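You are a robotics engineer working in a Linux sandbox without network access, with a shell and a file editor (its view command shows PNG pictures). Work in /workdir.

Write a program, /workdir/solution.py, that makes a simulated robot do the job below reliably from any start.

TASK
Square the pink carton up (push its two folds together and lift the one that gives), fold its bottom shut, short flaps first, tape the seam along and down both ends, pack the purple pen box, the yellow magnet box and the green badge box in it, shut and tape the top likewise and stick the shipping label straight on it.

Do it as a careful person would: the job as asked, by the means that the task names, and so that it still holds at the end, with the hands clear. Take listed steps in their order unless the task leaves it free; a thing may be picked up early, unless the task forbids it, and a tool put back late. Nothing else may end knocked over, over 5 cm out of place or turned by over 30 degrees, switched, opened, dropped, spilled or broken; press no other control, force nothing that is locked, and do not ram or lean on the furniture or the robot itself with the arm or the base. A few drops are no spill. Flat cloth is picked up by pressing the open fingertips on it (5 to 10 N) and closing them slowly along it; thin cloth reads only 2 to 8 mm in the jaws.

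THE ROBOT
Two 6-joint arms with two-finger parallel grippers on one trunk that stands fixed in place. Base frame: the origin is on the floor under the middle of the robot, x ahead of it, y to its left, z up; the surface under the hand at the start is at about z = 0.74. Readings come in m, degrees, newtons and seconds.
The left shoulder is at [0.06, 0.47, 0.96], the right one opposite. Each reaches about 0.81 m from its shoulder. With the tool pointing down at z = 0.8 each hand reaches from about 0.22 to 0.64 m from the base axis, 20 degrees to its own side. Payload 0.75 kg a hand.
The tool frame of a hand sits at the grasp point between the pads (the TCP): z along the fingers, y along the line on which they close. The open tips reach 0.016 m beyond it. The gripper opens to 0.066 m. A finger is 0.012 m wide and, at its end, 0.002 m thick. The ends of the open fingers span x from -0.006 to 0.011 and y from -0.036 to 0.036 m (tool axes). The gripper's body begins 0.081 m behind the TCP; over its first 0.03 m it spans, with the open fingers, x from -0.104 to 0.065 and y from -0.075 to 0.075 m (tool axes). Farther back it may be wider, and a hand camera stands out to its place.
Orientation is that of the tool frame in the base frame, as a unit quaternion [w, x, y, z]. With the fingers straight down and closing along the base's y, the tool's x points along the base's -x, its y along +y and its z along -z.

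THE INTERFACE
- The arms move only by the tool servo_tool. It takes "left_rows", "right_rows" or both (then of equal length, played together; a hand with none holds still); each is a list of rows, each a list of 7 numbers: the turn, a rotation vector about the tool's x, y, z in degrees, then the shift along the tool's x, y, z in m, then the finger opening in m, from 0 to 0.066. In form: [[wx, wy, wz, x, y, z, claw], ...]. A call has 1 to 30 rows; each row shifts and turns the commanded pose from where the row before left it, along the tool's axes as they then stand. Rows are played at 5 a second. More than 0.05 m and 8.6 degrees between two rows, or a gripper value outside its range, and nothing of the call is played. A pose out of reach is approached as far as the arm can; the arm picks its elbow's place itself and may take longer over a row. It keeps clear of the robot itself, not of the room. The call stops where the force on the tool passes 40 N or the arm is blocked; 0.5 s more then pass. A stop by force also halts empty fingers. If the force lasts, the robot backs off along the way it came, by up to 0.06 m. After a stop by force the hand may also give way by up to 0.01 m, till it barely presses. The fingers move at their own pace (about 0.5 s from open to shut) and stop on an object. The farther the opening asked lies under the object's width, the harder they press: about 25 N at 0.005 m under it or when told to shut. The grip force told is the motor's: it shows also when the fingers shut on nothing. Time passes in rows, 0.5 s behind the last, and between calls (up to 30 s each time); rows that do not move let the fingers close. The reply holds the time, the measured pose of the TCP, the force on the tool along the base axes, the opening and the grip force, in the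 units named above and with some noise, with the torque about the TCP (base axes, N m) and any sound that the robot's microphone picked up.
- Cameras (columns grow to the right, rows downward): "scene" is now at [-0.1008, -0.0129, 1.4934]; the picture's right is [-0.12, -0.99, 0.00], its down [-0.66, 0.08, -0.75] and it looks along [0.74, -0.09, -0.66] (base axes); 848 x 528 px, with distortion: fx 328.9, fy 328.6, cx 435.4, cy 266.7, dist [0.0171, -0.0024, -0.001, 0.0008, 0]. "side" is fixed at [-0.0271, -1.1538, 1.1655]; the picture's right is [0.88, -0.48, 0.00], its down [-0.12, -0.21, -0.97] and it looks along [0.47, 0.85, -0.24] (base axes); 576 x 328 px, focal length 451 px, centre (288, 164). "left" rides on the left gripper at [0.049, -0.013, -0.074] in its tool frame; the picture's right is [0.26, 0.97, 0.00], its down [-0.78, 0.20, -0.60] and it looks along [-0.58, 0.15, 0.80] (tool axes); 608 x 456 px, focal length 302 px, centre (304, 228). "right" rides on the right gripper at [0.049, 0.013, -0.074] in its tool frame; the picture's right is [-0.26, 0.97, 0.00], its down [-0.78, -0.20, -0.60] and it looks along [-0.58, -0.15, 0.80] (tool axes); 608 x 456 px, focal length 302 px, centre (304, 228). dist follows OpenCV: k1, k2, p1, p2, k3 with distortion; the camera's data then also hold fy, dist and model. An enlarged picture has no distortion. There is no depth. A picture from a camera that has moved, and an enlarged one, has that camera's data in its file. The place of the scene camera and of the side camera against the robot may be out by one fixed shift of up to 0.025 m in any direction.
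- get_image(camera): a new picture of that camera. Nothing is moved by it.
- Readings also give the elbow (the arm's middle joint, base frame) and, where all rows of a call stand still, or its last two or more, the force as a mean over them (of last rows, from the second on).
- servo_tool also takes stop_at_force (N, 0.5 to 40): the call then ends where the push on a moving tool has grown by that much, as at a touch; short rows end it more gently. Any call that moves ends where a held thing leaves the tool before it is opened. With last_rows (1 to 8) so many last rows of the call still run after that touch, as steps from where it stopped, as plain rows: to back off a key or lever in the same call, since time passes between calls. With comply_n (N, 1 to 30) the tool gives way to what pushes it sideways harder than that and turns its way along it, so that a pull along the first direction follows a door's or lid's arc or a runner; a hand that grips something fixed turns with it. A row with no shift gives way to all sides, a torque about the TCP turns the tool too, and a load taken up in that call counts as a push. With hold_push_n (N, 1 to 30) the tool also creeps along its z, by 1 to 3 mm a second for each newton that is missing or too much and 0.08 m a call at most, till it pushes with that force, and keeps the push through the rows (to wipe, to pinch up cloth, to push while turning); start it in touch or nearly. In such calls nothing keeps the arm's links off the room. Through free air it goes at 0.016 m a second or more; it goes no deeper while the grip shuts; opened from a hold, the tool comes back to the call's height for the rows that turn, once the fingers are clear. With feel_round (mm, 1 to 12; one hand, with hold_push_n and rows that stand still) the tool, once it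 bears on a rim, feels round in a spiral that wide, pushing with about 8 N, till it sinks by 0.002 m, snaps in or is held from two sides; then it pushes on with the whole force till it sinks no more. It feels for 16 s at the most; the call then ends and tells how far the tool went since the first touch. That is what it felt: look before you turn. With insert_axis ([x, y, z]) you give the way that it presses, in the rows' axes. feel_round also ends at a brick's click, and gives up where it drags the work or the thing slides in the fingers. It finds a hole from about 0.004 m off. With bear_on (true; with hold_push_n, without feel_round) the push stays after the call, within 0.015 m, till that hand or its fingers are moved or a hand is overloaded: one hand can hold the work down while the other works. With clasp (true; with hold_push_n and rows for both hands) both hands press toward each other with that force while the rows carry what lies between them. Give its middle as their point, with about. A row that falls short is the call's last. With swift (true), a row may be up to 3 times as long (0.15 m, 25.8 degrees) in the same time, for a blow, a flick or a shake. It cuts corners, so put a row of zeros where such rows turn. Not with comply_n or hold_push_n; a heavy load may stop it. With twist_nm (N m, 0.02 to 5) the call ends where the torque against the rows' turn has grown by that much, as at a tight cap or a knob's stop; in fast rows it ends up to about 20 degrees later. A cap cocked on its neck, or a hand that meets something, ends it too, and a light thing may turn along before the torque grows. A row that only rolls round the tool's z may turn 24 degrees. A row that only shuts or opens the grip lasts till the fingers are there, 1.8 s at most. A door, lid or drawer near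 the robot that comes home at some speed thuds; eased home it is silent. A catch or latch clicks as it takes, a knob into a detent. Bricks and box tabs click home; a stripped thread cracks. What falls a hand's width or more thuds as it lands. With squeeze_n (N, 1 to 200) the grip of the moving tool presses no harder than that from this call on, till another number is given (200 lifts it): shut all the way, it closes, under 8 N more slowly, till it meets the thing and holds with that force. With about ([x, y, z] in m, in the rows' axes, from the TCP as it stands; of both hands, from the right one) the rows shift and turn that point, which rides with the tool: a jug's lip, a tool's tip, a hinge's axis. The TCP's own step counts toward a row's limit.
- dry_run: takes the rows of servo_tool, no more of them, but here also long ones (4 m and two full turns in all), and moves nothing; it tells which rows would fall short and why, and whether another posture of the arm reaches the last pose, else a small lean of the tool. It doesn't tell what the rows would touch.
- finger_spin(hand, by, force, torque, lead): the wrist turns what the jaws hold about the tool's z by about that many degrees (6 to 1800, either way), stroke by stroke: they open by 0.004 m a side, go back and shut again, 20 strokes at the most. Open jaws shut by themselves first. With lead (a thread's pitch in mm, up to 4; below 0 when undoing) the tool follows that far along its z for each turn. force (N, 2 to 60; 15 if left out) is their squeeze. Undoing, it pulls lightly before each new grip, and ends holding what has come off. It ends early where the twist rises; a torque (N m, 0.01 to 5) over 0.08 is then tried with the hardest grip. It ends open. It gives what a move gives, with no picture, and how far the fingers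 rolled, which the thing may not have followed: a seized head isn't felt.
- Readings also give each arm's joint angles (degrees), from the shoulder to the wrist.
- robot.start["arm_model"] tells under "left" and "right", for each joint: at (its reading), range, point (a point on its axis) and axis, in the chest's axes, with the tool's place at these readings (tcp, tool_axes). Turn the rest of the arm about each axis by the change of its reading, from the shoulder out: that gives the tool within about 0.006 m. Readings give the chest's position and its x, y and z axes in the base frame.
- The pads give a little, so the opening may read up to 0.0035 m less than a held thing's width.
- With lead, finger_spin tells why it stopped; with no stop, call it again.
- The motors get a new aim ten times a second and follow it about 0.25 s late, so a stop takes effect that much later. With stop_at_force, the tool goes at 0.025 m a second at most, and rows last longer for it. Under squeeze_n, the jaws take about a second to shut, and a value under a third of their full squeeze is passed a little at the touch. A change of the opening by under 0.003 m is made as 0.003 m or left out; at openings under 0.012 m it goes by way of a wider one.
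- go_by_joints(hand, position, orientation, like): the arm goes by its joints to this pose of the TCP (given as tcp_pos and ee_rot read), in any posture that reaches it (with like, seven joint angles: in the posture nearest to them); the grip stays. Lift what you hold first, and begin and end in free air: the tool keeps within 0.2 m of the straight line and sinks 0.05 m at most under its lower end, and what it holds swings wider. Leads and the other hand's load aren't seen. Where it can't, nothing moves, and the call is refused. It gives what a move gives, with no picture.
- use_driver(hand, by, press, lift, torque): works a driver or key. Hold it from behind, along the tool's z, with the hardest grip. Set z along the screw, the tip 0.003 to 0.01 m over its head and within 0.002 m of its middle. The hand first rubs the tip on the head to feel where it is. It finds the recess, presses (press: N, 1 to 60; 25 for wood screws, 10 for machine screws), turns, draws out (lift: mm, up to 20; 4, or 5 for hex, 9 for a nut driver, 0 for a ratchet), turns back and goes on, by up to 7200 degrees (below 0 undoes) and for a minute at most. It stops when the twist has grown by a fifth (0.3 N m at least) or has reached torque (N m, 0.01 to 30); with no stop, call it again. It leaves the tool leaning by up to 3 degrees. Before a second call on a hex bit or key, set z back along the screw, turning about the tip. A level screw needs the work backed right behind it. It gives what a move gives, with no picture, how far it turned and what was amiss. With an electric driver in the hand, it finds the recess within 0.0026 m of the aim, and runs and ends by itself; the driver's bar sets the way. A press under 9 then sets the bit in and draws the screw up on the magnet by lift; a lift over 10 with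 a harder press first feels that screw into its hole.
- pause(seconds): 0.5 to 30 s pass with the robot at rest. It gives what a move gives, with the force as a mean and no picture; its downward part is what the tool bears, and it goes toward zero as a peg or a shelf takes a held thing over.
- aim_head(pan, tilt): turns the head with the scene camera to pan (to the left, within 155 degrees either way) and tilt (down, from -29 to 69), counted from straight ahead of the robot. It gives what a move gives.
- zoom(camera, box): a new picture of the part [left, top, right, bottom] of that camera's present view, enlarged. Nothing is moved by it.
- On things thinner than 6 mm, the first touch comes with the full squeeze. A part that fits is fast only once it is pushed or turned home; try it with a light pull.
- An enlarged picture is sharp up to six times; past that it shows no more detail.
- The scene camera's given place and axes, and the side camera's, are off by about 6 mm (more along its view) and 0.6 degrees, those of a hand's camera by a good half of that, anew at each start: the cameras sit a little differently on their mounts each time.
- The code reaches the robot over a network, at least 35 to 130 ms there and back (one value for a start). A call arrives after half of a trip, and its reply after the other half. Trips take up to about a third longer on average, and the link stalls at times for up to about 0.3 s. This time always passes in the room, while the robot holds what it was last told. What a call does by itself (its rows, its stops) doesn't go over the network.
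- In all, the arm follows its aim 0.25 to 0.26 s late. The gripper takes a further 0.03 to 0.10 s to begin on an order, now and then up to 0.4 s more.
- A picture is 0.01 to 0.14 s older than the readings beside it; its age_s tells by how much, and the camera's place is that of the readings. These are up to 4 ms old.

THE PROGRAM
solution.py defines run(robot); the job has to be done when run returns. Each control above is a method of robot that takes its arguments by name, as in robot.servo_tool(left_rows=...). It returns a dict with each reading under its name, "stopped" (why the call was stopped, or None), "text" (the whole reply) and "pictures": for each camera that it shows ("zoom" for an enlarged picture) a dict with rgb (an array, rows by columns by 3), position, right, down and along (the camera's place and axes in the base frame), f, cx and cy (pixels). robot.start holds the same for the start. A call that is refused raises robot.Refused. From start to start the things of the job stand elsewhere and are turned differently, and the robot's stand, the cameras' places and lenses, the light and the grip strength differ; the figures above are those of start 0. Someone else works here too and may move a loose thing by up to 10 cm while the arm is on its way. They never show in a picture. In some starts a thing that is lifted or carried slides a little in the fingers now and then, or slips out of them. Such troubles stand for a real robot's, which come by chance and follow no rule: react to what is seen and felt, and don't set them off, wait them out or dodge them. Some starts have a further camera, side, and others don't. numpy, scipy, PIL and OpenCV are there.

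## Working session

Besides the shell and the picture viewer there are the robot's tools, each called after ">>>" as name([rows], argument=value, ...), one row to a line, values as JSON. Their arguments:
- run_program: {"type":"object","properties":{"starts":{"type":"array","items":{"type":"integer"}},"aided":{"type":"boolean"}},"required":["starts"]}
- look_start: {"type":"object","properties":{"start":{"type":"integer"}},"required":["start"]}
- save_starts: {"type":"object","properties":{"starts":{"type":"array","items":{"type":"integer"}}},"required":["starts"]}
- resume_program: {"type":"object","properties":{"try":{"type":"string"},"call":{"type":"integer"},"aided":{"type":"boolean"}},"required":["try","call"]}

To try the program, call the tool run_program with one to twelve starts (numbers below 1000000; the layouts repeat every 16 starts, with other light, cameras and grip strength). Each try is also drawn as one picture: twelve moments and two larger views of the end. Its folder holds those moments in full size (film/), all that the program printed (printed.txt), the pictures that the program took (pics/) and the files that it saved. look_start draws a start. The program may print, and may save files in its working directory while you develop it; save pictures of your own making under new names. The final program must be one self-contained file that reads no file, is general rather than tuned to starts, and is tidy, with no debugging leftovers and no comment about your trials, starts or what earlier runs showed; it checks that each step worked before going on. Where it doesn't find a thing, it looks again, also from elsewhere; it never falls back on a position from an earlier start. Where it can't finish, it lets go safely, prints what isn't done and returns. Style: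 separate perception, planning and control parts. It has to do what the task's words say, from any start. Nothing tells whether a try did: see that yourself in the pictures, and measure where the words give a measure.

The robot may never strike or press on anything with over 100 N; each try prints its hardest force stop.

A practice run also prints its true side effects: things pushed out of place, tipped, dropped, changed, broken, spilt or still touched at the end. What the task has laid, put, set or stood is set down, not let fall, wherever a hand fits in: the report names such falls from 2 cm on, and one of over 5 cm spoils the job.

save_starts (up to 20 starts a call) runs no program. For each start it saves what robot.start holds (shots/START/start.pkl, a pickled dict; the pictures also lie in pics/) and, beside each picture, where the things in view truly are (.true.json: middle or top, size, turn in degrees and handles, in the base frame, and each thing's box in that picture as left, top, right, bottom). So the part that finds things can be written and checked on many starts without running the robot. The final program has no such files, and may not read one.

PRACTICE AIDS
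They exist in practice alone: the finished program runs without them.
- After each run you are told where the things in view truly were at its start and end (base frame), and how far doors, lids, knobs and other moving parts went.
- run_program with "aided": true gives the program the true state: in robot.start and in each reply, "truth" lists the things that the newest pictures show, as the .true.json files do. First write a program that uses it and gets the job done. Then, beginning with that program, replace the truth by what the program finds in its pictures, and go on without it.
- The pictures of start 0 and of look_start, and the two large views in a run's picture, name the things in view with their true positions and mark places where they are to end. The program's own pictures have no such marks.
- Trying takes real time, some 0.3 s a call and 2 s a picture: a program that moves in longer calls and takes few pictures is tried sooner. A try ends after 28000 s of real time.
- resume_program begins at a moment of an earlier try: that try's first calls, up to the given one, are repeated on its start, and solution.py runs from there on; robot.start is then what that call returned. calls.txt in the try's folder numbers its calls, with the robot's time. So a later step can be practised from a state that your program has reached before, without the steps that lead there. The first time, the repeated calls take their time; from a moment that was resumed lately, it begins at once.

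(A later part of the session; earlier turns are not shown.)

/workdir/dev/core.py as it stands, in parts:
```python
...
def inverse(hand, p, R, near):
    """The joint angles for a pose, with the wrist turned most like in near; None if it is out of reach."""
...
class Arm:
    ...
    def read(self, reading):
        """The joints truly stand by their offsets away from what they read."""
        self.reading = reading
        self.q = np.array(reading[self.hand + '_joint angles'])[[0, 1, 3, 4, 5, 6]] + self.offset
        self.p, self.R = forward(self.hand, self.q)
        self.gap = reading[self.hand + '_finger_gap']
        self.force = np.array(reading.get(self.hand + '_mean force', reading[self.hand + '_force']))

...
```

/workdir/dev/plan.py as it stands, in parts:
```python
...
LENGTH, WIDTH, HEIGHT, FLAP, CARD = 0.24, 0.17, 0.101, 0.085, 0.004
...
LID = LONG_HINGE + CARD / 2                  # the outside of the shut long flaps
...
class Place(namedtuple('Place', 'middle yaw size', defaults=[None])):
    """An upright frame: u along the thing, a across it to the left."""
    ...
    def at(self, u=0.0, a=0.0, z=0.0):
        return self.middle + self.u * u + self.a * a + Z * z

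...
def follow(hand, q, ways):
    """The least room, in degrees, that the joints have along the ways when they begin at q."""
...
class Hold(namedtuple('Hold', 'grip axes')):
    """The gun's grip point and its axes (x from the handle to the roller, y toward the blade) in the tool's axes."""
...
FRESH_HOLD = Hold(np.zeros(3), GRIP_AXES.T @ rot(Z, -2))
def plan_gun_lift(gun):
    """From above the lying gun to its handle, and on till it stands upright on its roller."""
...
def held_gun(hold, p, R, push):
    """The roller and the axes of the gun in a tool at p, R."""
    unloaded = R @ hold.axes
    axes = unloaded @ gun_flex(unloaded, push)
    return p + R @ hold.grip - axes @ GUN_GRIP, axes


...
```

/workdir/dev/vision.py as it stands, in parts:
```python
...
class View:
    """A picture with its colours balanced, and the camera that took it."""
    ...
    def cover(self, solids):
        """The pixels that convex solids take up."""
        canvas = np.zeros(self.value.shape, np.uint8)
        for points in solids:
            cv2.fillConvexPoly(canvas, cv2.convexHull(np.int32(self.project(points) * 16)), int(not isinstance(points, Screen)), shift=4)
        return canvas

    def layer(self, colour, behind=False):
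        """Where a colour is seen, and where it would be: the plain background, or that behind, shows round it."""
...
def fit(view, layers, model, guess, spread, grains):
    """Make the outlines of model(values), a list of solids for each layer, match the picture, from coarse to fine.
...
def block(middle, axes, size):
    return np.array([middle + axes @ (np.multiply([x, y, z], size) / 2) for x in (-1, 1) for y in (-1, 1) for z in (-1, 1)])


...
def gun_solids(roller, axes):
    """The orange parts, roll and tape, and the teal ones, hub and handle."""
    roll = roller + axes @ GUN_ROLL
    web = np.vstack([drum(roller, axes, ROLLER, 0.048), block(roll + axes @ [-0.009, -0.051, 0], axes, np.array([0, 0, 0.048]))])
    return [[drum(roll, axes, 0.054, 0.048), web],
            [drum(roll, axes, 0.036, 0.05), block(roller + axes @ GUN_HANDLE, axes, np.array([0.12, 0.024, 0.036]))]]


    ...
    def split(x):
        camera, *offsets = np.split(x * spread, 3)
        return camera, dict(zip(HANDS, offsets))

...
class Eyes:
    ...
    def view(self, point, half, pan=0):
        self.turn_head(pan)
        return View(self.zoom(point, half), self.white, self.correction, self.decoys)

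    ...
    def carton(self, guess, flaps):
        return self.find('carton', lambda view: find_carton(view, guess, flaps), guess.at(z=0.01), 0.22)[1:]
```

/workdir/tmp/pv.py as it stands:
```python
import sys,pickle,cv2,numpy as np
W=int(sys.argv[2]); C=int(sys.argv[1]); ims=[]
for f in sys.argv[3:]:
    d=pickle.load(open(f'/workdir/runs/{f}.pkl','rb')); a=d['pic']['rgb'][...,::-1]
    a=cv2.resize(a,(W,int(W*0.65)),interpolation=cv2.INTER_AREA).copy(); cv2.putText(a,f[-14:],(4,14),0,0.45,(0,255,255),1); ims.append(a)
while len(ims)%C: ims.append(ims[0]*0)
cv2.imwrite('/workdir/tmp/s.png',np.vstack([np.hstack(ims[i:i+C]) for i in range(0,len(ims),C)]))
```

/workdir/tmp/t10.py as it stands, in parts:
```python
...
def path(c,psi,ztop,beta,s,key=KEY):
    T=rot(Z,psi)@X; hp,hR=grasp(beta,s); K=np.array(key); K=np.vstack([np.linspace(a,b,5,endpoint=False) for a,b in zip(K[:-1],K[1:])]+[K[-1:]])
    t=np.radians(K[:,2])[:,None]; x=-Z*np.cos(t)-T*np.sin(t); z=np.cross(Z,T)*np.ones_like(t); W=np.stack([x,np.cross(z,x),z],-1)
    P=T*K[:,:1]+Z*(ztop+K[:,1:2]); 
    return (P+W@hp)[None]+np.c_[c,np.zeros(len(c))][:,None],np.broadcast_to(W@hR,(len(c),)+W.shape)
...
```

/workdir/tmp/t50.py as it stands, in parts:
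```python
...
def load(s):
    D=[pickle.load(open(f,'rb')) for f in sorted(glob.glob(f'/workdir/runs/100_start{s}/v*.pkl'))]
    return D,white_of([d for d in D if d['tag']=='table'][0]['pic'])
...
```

View /workdir/tmp/s.png

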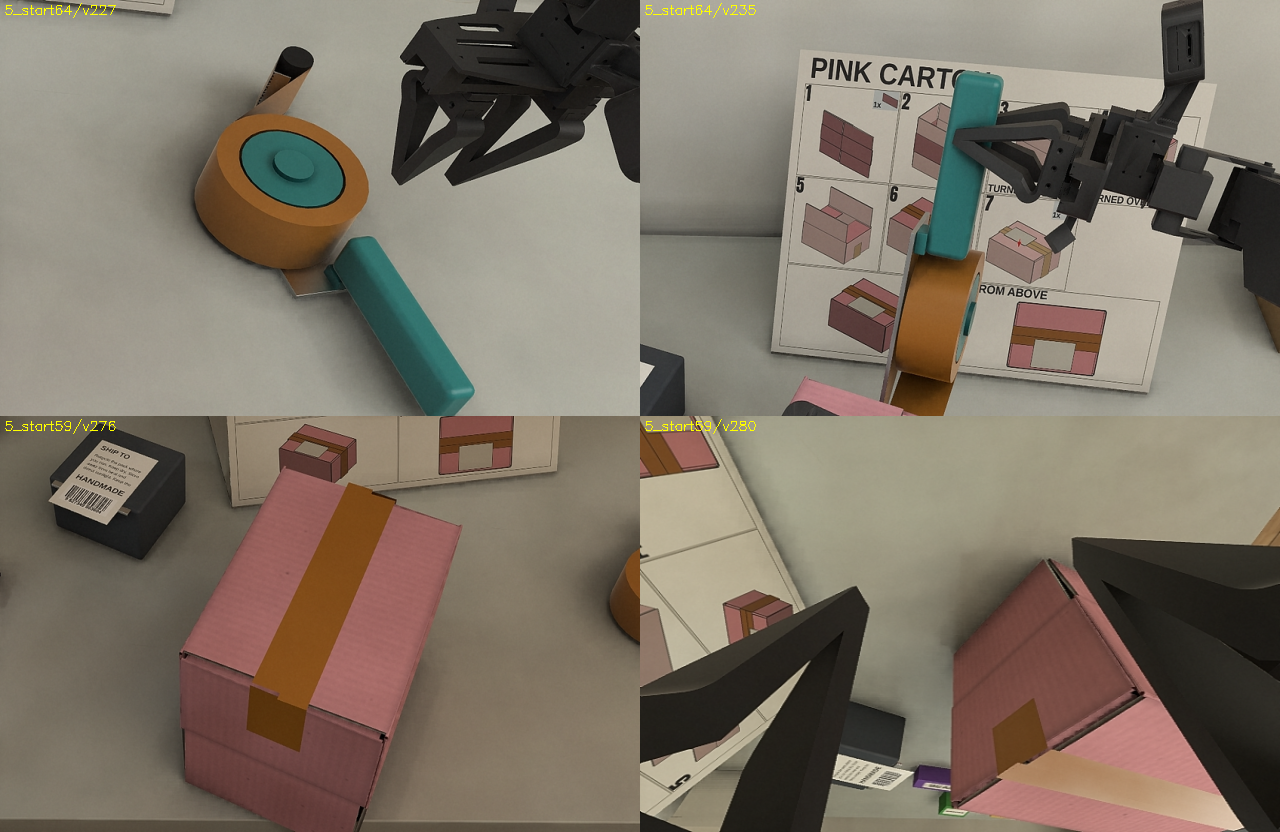

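```bash
cd /workdir; sed -n '266,277p;310,317p' runs/125_start64/calls.txt | cut -c1-150; ls runs/125_start64/v3[01]*.pkl runs/125_start64/v27*.pkl| tr '\n' ' '; grep -h "front" runs/125_start*/log.txt | sed 's/.*gun Place(middle=array(//; s/, size.*//'; cat > tmp/g1.py <<'E'
import sys; sys.path.insert(0,'/workdir/dev')
from plan import *
for x,y in ((.63,-.53),(.63,-.47),(.68,-.45),(.66,-.53),(.70,-.51),(.58,-.55),(.63,-.6),(.63,-.42)):
    out=[]
    for yaw in range(-15,36,5):
        d,u=plan_gun_lift(Place(np.array([x,y,.769]),yaw))
        q=inverse('right',d[0].p,d[0].R,np.array([-11,10,105,-170,-60,-10.]))
        out.append(round(follow('right',q,d+u)) if q is not None else -99)
    print(x,y,out)
E
python3 tmp/g1.py; python3 tmp/pv.py 2 640 125_start64/v264 125_start64/v275 125_start64/v312 125_start64/v316
```

```text
266 442.8 s servo_tool
267 444.4 s go_by_joints
268 445.5 s servo_tool
269 446.5 s servo_tool
270 447.9 s servo_tool
271 449.0 s servo_tool
272 450.6 s servo_tool
273 454.4 s servo_tool
274 457.4 s servo_tool
275 457.6 s zoom
276 459.0 s servo_tool
277 461.2 s servo_tool
310 528.2 s zoom
311 533.0 s go_by_joints
312 533.1 s zoom
313 535.0 s servo_tool
314 536.0 s servo_tool
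315 537.6 s servo_tool
316 537.8 s zoom
317 538.7 s servo_tool
runs/125_start64/v275.pkl runs/125_start64/v303.pkl runs/125_start64/v309.pkl runs/125_start64/v310.pkl runs/125_start64/v312.pkl runs/125_start64/v316.pkl [ 0.64 , -0.538,  0.769]), yaw=9.173373706188949
[ 0.652, -0.541,  0.769]), yaw=9.189824146756223
[ 0.645, -0.546,  0.769]), yaw=8.268956639468058
[ 0.698, -0.488,  0.769]), yaw=9.119391484386373
[ 0.647, -0.497,  0.769]), yaw=8.55934252350136
[ 0.651, -0.541,  0.769]), yaw=9.35735711321708
[ 0.646, -0.539,  0.769]), yaw=8.480859272369054
[ 0.632, -0.536,  0.769]), yaw=8.994904523342461
0.63 -0.53 [5, 4, 4, 4, 3, 2, 1, 1, 0, -1, -2]
0.63 -0.47 [5, 5, 4, 4, 4, 3, 2, 2, 1, 0, -1]
0.68 -0.45 [4, 4, 4, 4, 4, 3, 2, 2, 1, 0, -1]
0.66 -0.53 [4, 4, 4, 3, 3, 2, 1, 1, 0, -1, -2]
0.7 -0.51 [4, 4, 4, 3, 3, 2, 2, 1, 0, -1, -3]
0.58 -0.55 [5, 5, 4, 4, 3, 2, 1, 0, -1, -2, -3]
0.63 -0.6 [4, 4, 3, 3, 2, 1, 0, -1, -1, -2, -7]
0.63 -0.42 [4, 4, 5, 4, 4, 4, 3, 2, 2, 1, 0]
```

View /workdir/tmp/s.png

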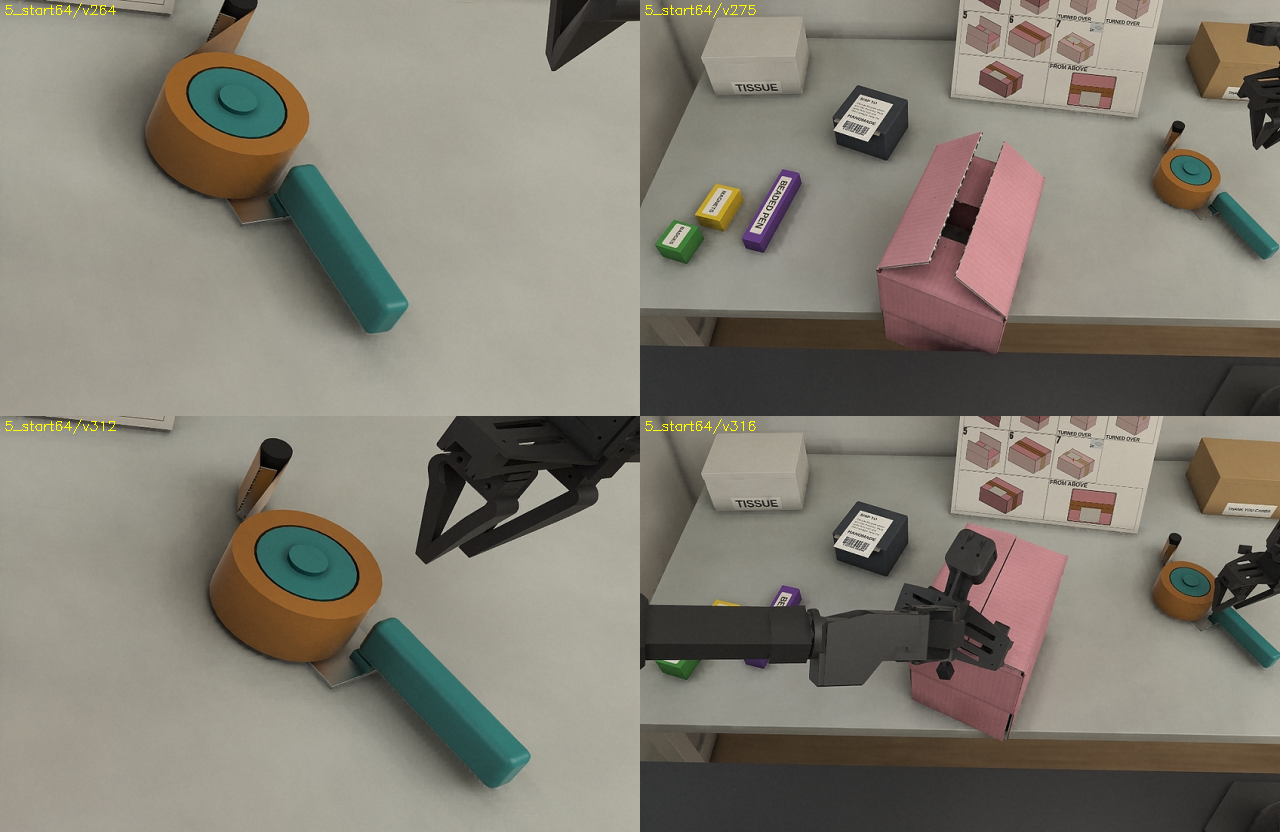

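```bash
cd /workdir; cat dev/gunx.py | head -30; cat > tmp/h1.py <<'E'
import sys,pickle,re,glob; sys.path.insert(0,'/workdir/dev')
from job import *
import vision
from multiprocessing import Pool
np.set_printoptions(precision=2,suppress=True,linewidth=200,legacy='1.25')
def moved(h,aside,swing,out):
    axes=h.axes@rot(Y,swing); return Hold(h.grip+axes@[out,0,aside],axes)
def one(arg):
    run,n=arg
    d=pickle.load(open(f'runs/{run}/v{n:03d}.pkl','rb')); view=View(d['pic'],d['white'],d['cam'])
    marks=[pickle.load(open(f,'rb')) for f in glob.glob(f'runs/{run}/long*.pkl')]
    m=max((m for m in marks if m['n']<n),key=lambda m:m['n']); carton=m['job'].carton
    p,R=d['arms']['right'][:2]
    def solids(v): return gun_solids(*held_gun(moved(FRESH_HOLD,*v),p,R,np.zeros(3)))
    (orange, known), teal = (view.layer(colour, view.masks['pink']) for colour in ('orange', 'teal'))
    clear = view.cover([block(carton.at(z=LID - 0.03), rot(Z, carton.yaw), [LENGTH + 0.02, 0.064, 0.06])]) == 0
    out=[]
    for o in (0,0.06):
        values, misfit = fit(view, [(orange & clear, known & clear), teal], solids, [0, 0, o], [0.002, 8, 0.03], (0.012, 0.005, 0.002))
        out.append((values*[1000,1,1000],round(misfit,2)))
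    return run[-2:],n,out
jobs=[]
for run in sorted(glob.glob('runs/125_start*')+glob.glob('runs/123_start*')):
    L=open(run+'/log.txt').read().split('\n'); k=0
    for a,b in zip(L,L[1:]):
        if b.startswith('   held') and k<4 and a.startswith('   roll'):
            n=int(re.search(r'call (\d+)',a).group(1))+1
            if run.startswith('runs/123'): n+=1
            jobs.append((run[5:],n)); k+=1
import os
jobs=[j for j in jobs if os.path.exists(f'runs/{j[0]}/v{j[1]:03d}.pkl')]
with Pool(4) as P:
    for r in P.map(one,jobs): print(*r)
E
nproc; python3 tmp/h1.py | sed 's/array//g'
```

```text
from bot import *
from geo import *
def gunname(b): return [n for n in b.tr if 'gun' in n][0]
def inhand(b):
    t=b.tr[gunname(b)]; R=b.ori('right'); p=b.pos('right')
    c=R.T@(t['centre']-p); h=R.T@(t['handles'][0]-p)
    d=c-h; x=unit(d+Y*0.0175); y=unit(-Y+x*x[1]); G=np.column_stack([x,y,np.cross(x,y)])
    return h+G@[0.235,-0.033,0],G
def truegun(b,T):
    """roller, tilt; assumes the gun's plane is upright"""
    t=b.tr[gunname(b)]; c=np.array(t['centre']); h=np.array(t['handles'][0]); d=c-h
    tilt=np.degrees(np.arctan2(-d@T,-d[2])-np.arctan2(0.0175,0.0935))
    x=unit(d)*1.0; z=unit(np.cross(np.cross(d,np.cross(Z,T)),d)); x=rot(z,-np.degrees(np.arctan2(0.0175,0.0935)))@x; y=np.cross(z,x)
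    return h+x*0.235-y*0.033,tilt,np.degrees(np.arcsin(z[2]))
def handfor(gp,gR,P,T,tilt):
    """hand pose with roller at P, travel T, handle leaning forward by tilt"""
    x=-Z*np.cos(np.radians(tilt))-T*np.sin(np.radians(tilt)); z=np.cross(Z,T); W=np.column_stack([x,np.cross(z,x),z])
    R=W@gR.T; return P-R@gp,R
def roller(b,gp): return b.pos('right')+b.ori('right')@gp
def grasp(beta,xg=-0.2,depth=0.004):
    b=np.radians(beta); z=np.array([np.cos(b),0,-np.sin(b)]); x=np.array([np.sin(b),0,np.cos(b)])
    return np.array([xg,0.033,0])+z*depth,frame(z,x=x)
2
42 218 [(([ 2.15,  1.78, 18.57]), 0.33), (([ 2.19,  1.81, 18.46]), 0.32)]
42 230 [(([  3.76,   9.44, -66.47]), 0.3), (([ 2.7 ,  9.36, 12.48]), 0.26)]
42 450 [(([ 0.96,  1.23, -0.33]), 0.27), (([ 0.95,  1.24, 13.34]), 0.25)]
42 462 [(([ 1.89,  7.45, 10.83]), 0.27), (([ 1.74,  7.38, 12.14]), 0.27)]
43 229 [(([ 1.48,  1.86, -6.28]), 0.13), (([1.44, 2.  , 8.47]), 0.15)]
43 241 [(([  1.42,   1.89, -10.54]), 0.13), (([ 1.18,  2.38, 15.82]), 0.13)]
43 464 [(([ 1.39,  2.25, -5.39]), 0.2), (([ 1.69,  2.63, 12.23]), 0.21)]
43 476 [(([1.94, 3.46, 9.82]), 0.15), (([ 2.05,  3.52, 11.04]), 0.16)]
44 234 [(([-1.25, -0.05, 10.12]), 0.22), (([-1.32, -0.19, 21.53]), 0.28)]
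44 246 [(([-0.77,  1.23,  4.76]), 0.23), (([-1.02,  1.28, 16.27]), 0.24)]
44 461 [(([-2.02,  1.21,  9.86]), 0.25), (([-1.84,  1.39, 15.16]), 0.27)]
44 473 [(([-1.05,  2.59, 11.53]), 0.15), (([-1.07,  2.64, 12.33]), 0.16)]
54 220 [(([2.02, 0.84, 9.11]), 0.24), (([ 2.03,  0.85, 18.37]), 0.28)]
54 232 [(([  3.09,   8.42, -65.93]), 0.26), (([ 2.22,  8.37, 12.77]), 0.27)]
54 447 [(([ 1.47,  1.39, -1.03]), 0.23), (([ 1.45,  1.5 , 13.73]), 0.25)]
54 459 [(([ 2.02,  8.13, 10.43]), 0.27), (([ 2.34,  8.17, 11.68]), 0.27)]
57 235 [(([-1.36,  3.48,  9.37]), 0.24), (([-1.43,  3.45,  9.78]), 0.24)]
57 242 [(([ -0.68,   3.72, -20.3 ]), 0.16), (([-1.53,  4.5 , 16.17]), 0.17)]
57 438 [(([-1.42,  3.6 ,  8.12]), 0.26), (([-1.43,  3.59, 12.86]), 0.24)]
57 445 [(([-1.11,  4.87, 11.79]), 0.18), (([-1.1 ,  4.86, 12.36]), 0.18)]
58 216 [(([0.67, 0.77, 8.04]), 0.24), (([0.65, 0.76, 8.86]), 0.23)]
58 223 [(([ 0.74,  0.46, -9.71]), 0.18), (([ 0.39,  1.14, 16.35]), 0.18)]
58 416 [(([2.06, 1.31, 0.49]), 0.27), (([ 2.2 ,  1.5 , 13.12]), 0.26)]
58 423 [(([1.93, 4.8 , 9.8 ]), 0.25), (([ 2.06,  4.82, 10.51]), 0.25)]
59 236 [(([0.72, 3.03, 6.85]), 0.19), (([0.85, 2.95, 7.64]), 0.19)]
59 243 [(([  1.06,   3.51, -16.27]), 0.2), (([ 0.6 ,  4.12, 13.06]), 0.21)]
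59 311 [(([ 0.05,  2.79, -2.24]), 0.23), (([ 0.08,  3.03, 10.31]), 0.22)]
59 318 [(([  0.95,   3.46, -14.54]), 0.16), (([ 0.51,  4.14, 13.71]), 0.17)]
60 233 [(([-1.58, -1.48,  8.67]), 0.22), (([-1.66, -1.52,  9.18]), 0.23)]
60 240 [(([ -0.82,  -0.74, -10.63]), 0.21), (([-1.21, -0.32, 15.71]), 0.22)]
60 437 [(([-1.88,  1.94, -5.69]), 0.26), (([-2.12,  2.04, 11.83]), 0.28)]
60 444 [(([-1.48,  2.21,  7.51]), 0.23), (([-1.86,  2.12,  8.4 ]), 0.23)]
61 233 [(([0.51, 1.38, 9.61]), 0.25), (([ 0.84,  1.63, 19.5 ]), 0.3)]
61 240 [(([0.13, 3.29, 8.  ]), 0.24), (([ 0.2 ,  3.28, 14.79]), 0.24)]
61 436 [(([ 0.1 ,  1.35, -1.03]), 0.24), (([-0.07,  1.42, 13.1 ]), 0.25)]
61 443 [(([0.44, 4.41, 9.64]), 0.21), (([0.45, 4.47, 9.79]), 0.21)]
62 269 [(([0.66, 0.7 , 9.84]), 0.19), (([ 0.69,  0.72, 11.08]), 0.2)]
62 276 [(([ 0.41,  0.45, -8.98]), 0.19), (([-0.04,  0.93, 15.33]), 0.19)]
62 470 [(([ 0.88,  1.19, -4.72]), 0.19), (([ 0.8 ,  1.44, 13.56]), 0.21)]
62 477 [(([ 0.7 ,  2.04, 10.16]), 0.14), (([ 0.7 ,  2.06, 10.92]), 0.14)]
63 232 [(([ 1.48,  2.92, 11.5 ]), 0.22), (([ 1.65,  2.96, 11.48]), 0.22)]
63 239 [(([ 1.73,  4.48, -3.46]), 0.11), (([ 1.84,  4.75, 15.85]), 0.11)]
63 434 [(([-1.23,  3.31, 10.19]), 0.16), (([-1.36,  3.34, 13.3 ]), 0.16)]
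63 441 [(([-0.82,  4.54, 11.76]), 0.17), (([-0.95,  4.57, 11.85]), 0.16)]
64 235 [(([-4.8 ,  0.31, 70.98]), 0.29), (([-4.91,  0.23, 71.42]), 0.27)]
```

```bash
cd /workdir; for r in runs/12[23]_start*; do echo $r; grep -h "roll (0.1[3-6][0-9],-0.014" $r/log.txt | cut -c8-170 | sed 's/track.*gap/gap/'; done | tail -42; grep -h -B1 "roll (0.136,-0.014" runs/125_start60/log.txt | cut -c1-130; cat tmp/exp_tape.py | head -50
```

```text
runs/122_start42
 (0.162,-0.014,-15.0) tw0 miss [-3  2 -1] gap 22.0 22N call 230 true [163   5 -16] tilt -15 roll -4 mv [-1 -4]
 (0.156,-0.014,-32.0) tw0 miss [-3  2  3] gap 22.0 21N call 233 true [156   3 -13] tilt -32 roll -2 mv [-1 -4]
 (0.142,-0.014,-33.0) tw0 miss [ 2 -2 -7] gap 22.0 22N call 236 true [146  -3 -23] tilt -34 roll -1 mv [-1 -4]
 (0.136,-0.014,-33.0,-4.8,1.5) tw0 miss [-11   5  -9] gap 23.6 22N call 238 true [137  10 -36] tilt -29 roll -1 mv [-1 -4]
 (0.136,-0.014,-33.0,-4.8,1.5) tw6 miss [ -8   4 -11] gap 25.5 22N call 240 true [139   7 -41] tilt -28 roll -1 mv [-3 -4]
runs/123_start42
 (0.162,-0.014,-15.0) tw0 miss [-2  1  1] gap 22.0 21N call 216 true [165   5 -15] tilt -14 roll -4 mv [-1 -3]
 (0.156,-0.014,-32.0) tw0 miss [-1  0  4] gap 22.0 22N call 219 true [154   1 -11] tilt -33 roll -2 mv [-1 -3]
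 (0.142,-0.014,-33.0) tw0 miss [  1   0 -10] gap 22.0 22N call 222 true [144   0 -25] tilt -34 roll -2 mv [-1 -3]
 (0.136,-0.014,-33.0,-4.8,1.5) tw0 miss [-12   6 -10] gap 23.9 22N call 224 true [138  12 -39] tilt -28 roll -2 mv [-1 -3]
 (0.162,-0.014,-15.0) tw0 miss [-2  3  5] gap 22.0 22N call 448 true [167   5  -9] tilt -15 roll -3 mv [ 0 -3]
 (0.156,-0.014,-32.0) tw0 miss [-1  0  6] gap 22.0 22N call 451 true [160   1  -9] tilt -32 roll -2 mv [ 0 -3]
 (0.142,-0.014,-33.0) tw0 miss [-1 -1 -9] gap 22.0 22N call 454 true [146  -2 -22] tilt -34 roll -2 mv [ 0 -3]
 (0.136,-0.014,-33.0,-4.8,1.5) tw0 miss [-15   5 -11] gap 23.6 22N call 456 true [135  19 -34] tilt -30 roll -4 mv [-1 -4]
runs/123_start43
 (0.162,-0.014,-15.0) tw0 miss [-3  2  3] gap 21.8 33N call 227 true [169   2 -17] tilt -13 roll -3 mv [0 0]
 (0.156,-0.014,-32.0) tw0 miss [-2  2  4] gap 21.8 33N call 230 true [161  -1 -15] tilt -31 roll -1 mv [0 0]
 (0.142,-0.014,-33.0) tw0 miss [ 1 -1 -9] gap 21.8 33N call 233 true [151  -5 -29] tilt -32 roll -0 mv [0 0]
 (0.136,-0.014,-33.0,-4.8,1.5) tw0 miss [ -5   2 -11] gap 21.9 32N call 235 true [135  -2 -28] tilt -34 roll 0 mv [-3  0]
 (0.162,-0.014,-15.0) tw0 miss [-2  1  4] gap 21.8 32N call 462 true [174   2 -16] tilt -13 roll -3 mv [0 0]
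 (0.156,-0.014,-32.0) tw0 miss [-1  0  4] gap 21.8 31N call 465 true [166  -4 -16] tilt -31 roll -1 mv [0 0]
 (0.142,-0.014,-33.0) tw0 miss [ 0  0 -7] gap 21.8 31N call 468 true [154  -4 -27] tilt -32 roll -1 mv [0 0]
 (0.136,-0.014,-33.0,-4.8,1.5) tw0 miss [-9  4 -9] gap 22.1 32N call 470 true [136   2 -26] tilt -33 roll 0 mv [0 0]
runs/123_start44
 (0.162,-0.014,-15.0) tw0 miss [-4  3  5] gap 21.8 33N call 232 true [154   2  -6] tilt -16 roll -1 mv [-1 -1]
 (0.156,-0.014,-32.0) tw0 miss [-3  2  6] gap 21.6 33N call 235 true [147  -1  -3] tilt -33 roll -1 mv [-1 -1]
 (0.142,-0.014,-33.0) tw0 miss [ 0 -2 -8] gap 21.6 33N call 238 true [137  -5 -18] tilt -35 roll -1 mv [-1 -1]
 (0.136,-0.014,-33.0,-4.8,1.5) tw0 miss [ -1  -1 -10] gap 21.8 33N call 240 true [134   1 -22] tilt -35 roll -0 mv [-10  -5]
 (0.162,-0.014,-15.0) tw0 miss [-2  2  4] gap 21.8 32N call 459 true [159   4  -8] tilt -15 roll -2 mv [ 0 -1]
 (0.156,-0.014,-32.0) tw0 miss [-1  1  5] gap 21.6 33N call 462 true [153  -3  -3] tilt -33 roll -1 mv [ 0 -1]
 (0.142,-0.014,-33.0) tw0 miss [-2  0 -7] gap 21.6 33N call 465 true [139  -2 -17] tilt -34 roll -1 mv [ 0 -1]
 (0.136,-0.014,-33.0,-4.8,1.5) tw0 miss [-7  3 -9] gap 23.1 33N call 467 true [135   4 -27] tilt -30 roll -1 mv [-1 -1]
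runs/123_start54
 (0.162,-0.014,-15.0) tw0 miss [0 3 0] gap 21.8 21N call 218 true [166   5 -17] tilt -14 roll -3 mv [-7 -3]
 (0.156,-0.014,-32.0) tw0 miss [1 0 2] gap 21.8 21N call 221 true [158   3 -16] tilt -32 roll -2 mv [-7 -3]
 (0.142,-0.014,-33.0) tw0 miss [-1  2 -7] gap 21.8 21N call 224 true [142   5 -24] tilt -34 roll -2 mv [-7 -3]
 (0.136,-0.014,-33.0,-4.8,1.5) tw0 miss [-12   7  -8] gap 23.7 21N call 226 true [137  13 -38] tilt -29 roll -1 mv [-8 -3]
 (0.162,-0.014,-15.0) tw0 miss [-3  3  4] gap 22.1 21N call 445 true [167   7 -13] tilt -15 roll -4 mv [-8 -3]
 (0.156,-0.014,-32.0) tw0 miss [-2  1  3] gap 22.1 21N call 448 true [159   2 -11] tilt -33 roll -2 mv [-8 -3]
 (0.142,-0.014,-33.0) tw0 miss [ 0  0 -6] gap 22.1 21N call 451 true [147   1 -22] tilt -34 roll -2 mv [-8 -3]
 (0.136,-0.014,-33.0,-4.8,1.5) tw0 miss [-14   5 -10] gap 23.5 21N call 453 true [135  21 -35] tilt -30 roll -4 mv [-8 -3]
   NOTE rip
   roll (0.136,-0.014,-33.0,-4.8,1.5) tw0 miss [ -3   1 -11] track [ 0 -5  0] F [11  2 -4] gap 21.8 33N call 237 
--
   NOTE rip
   roll (0.136,-0.014,-33.0,-4.8,1.5) tw0 miss [ -3   2 -10] track [ 5 -5  0] F [11  3 -5] gap 22.1 33N call 441 
--
   NOTE rip
   roll (0.136,-0.014,-33.0,-4.8,1.5) tw0 miss [ -6   2 -12] track [ 5 -5  0] F [10  2 -6] gap 22.4 33N call 516 
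import sys; sys.path.insert(0,'/workdir/dev')
from run import *
def exp(j):
    j.tape(); j.withdraw(); c=j.look(); v=j.eyes.view(c.middle,0.18)
    print('SEAM',seam_tape(v,c),end_is_taped(v,c,-1),end_is_taped(j.hand_look('right',plan_far_look(c)),c,1))
def run(robot): go(robot,[exp],'/workdir/runs/116_start42/long.pkl','gun')
```

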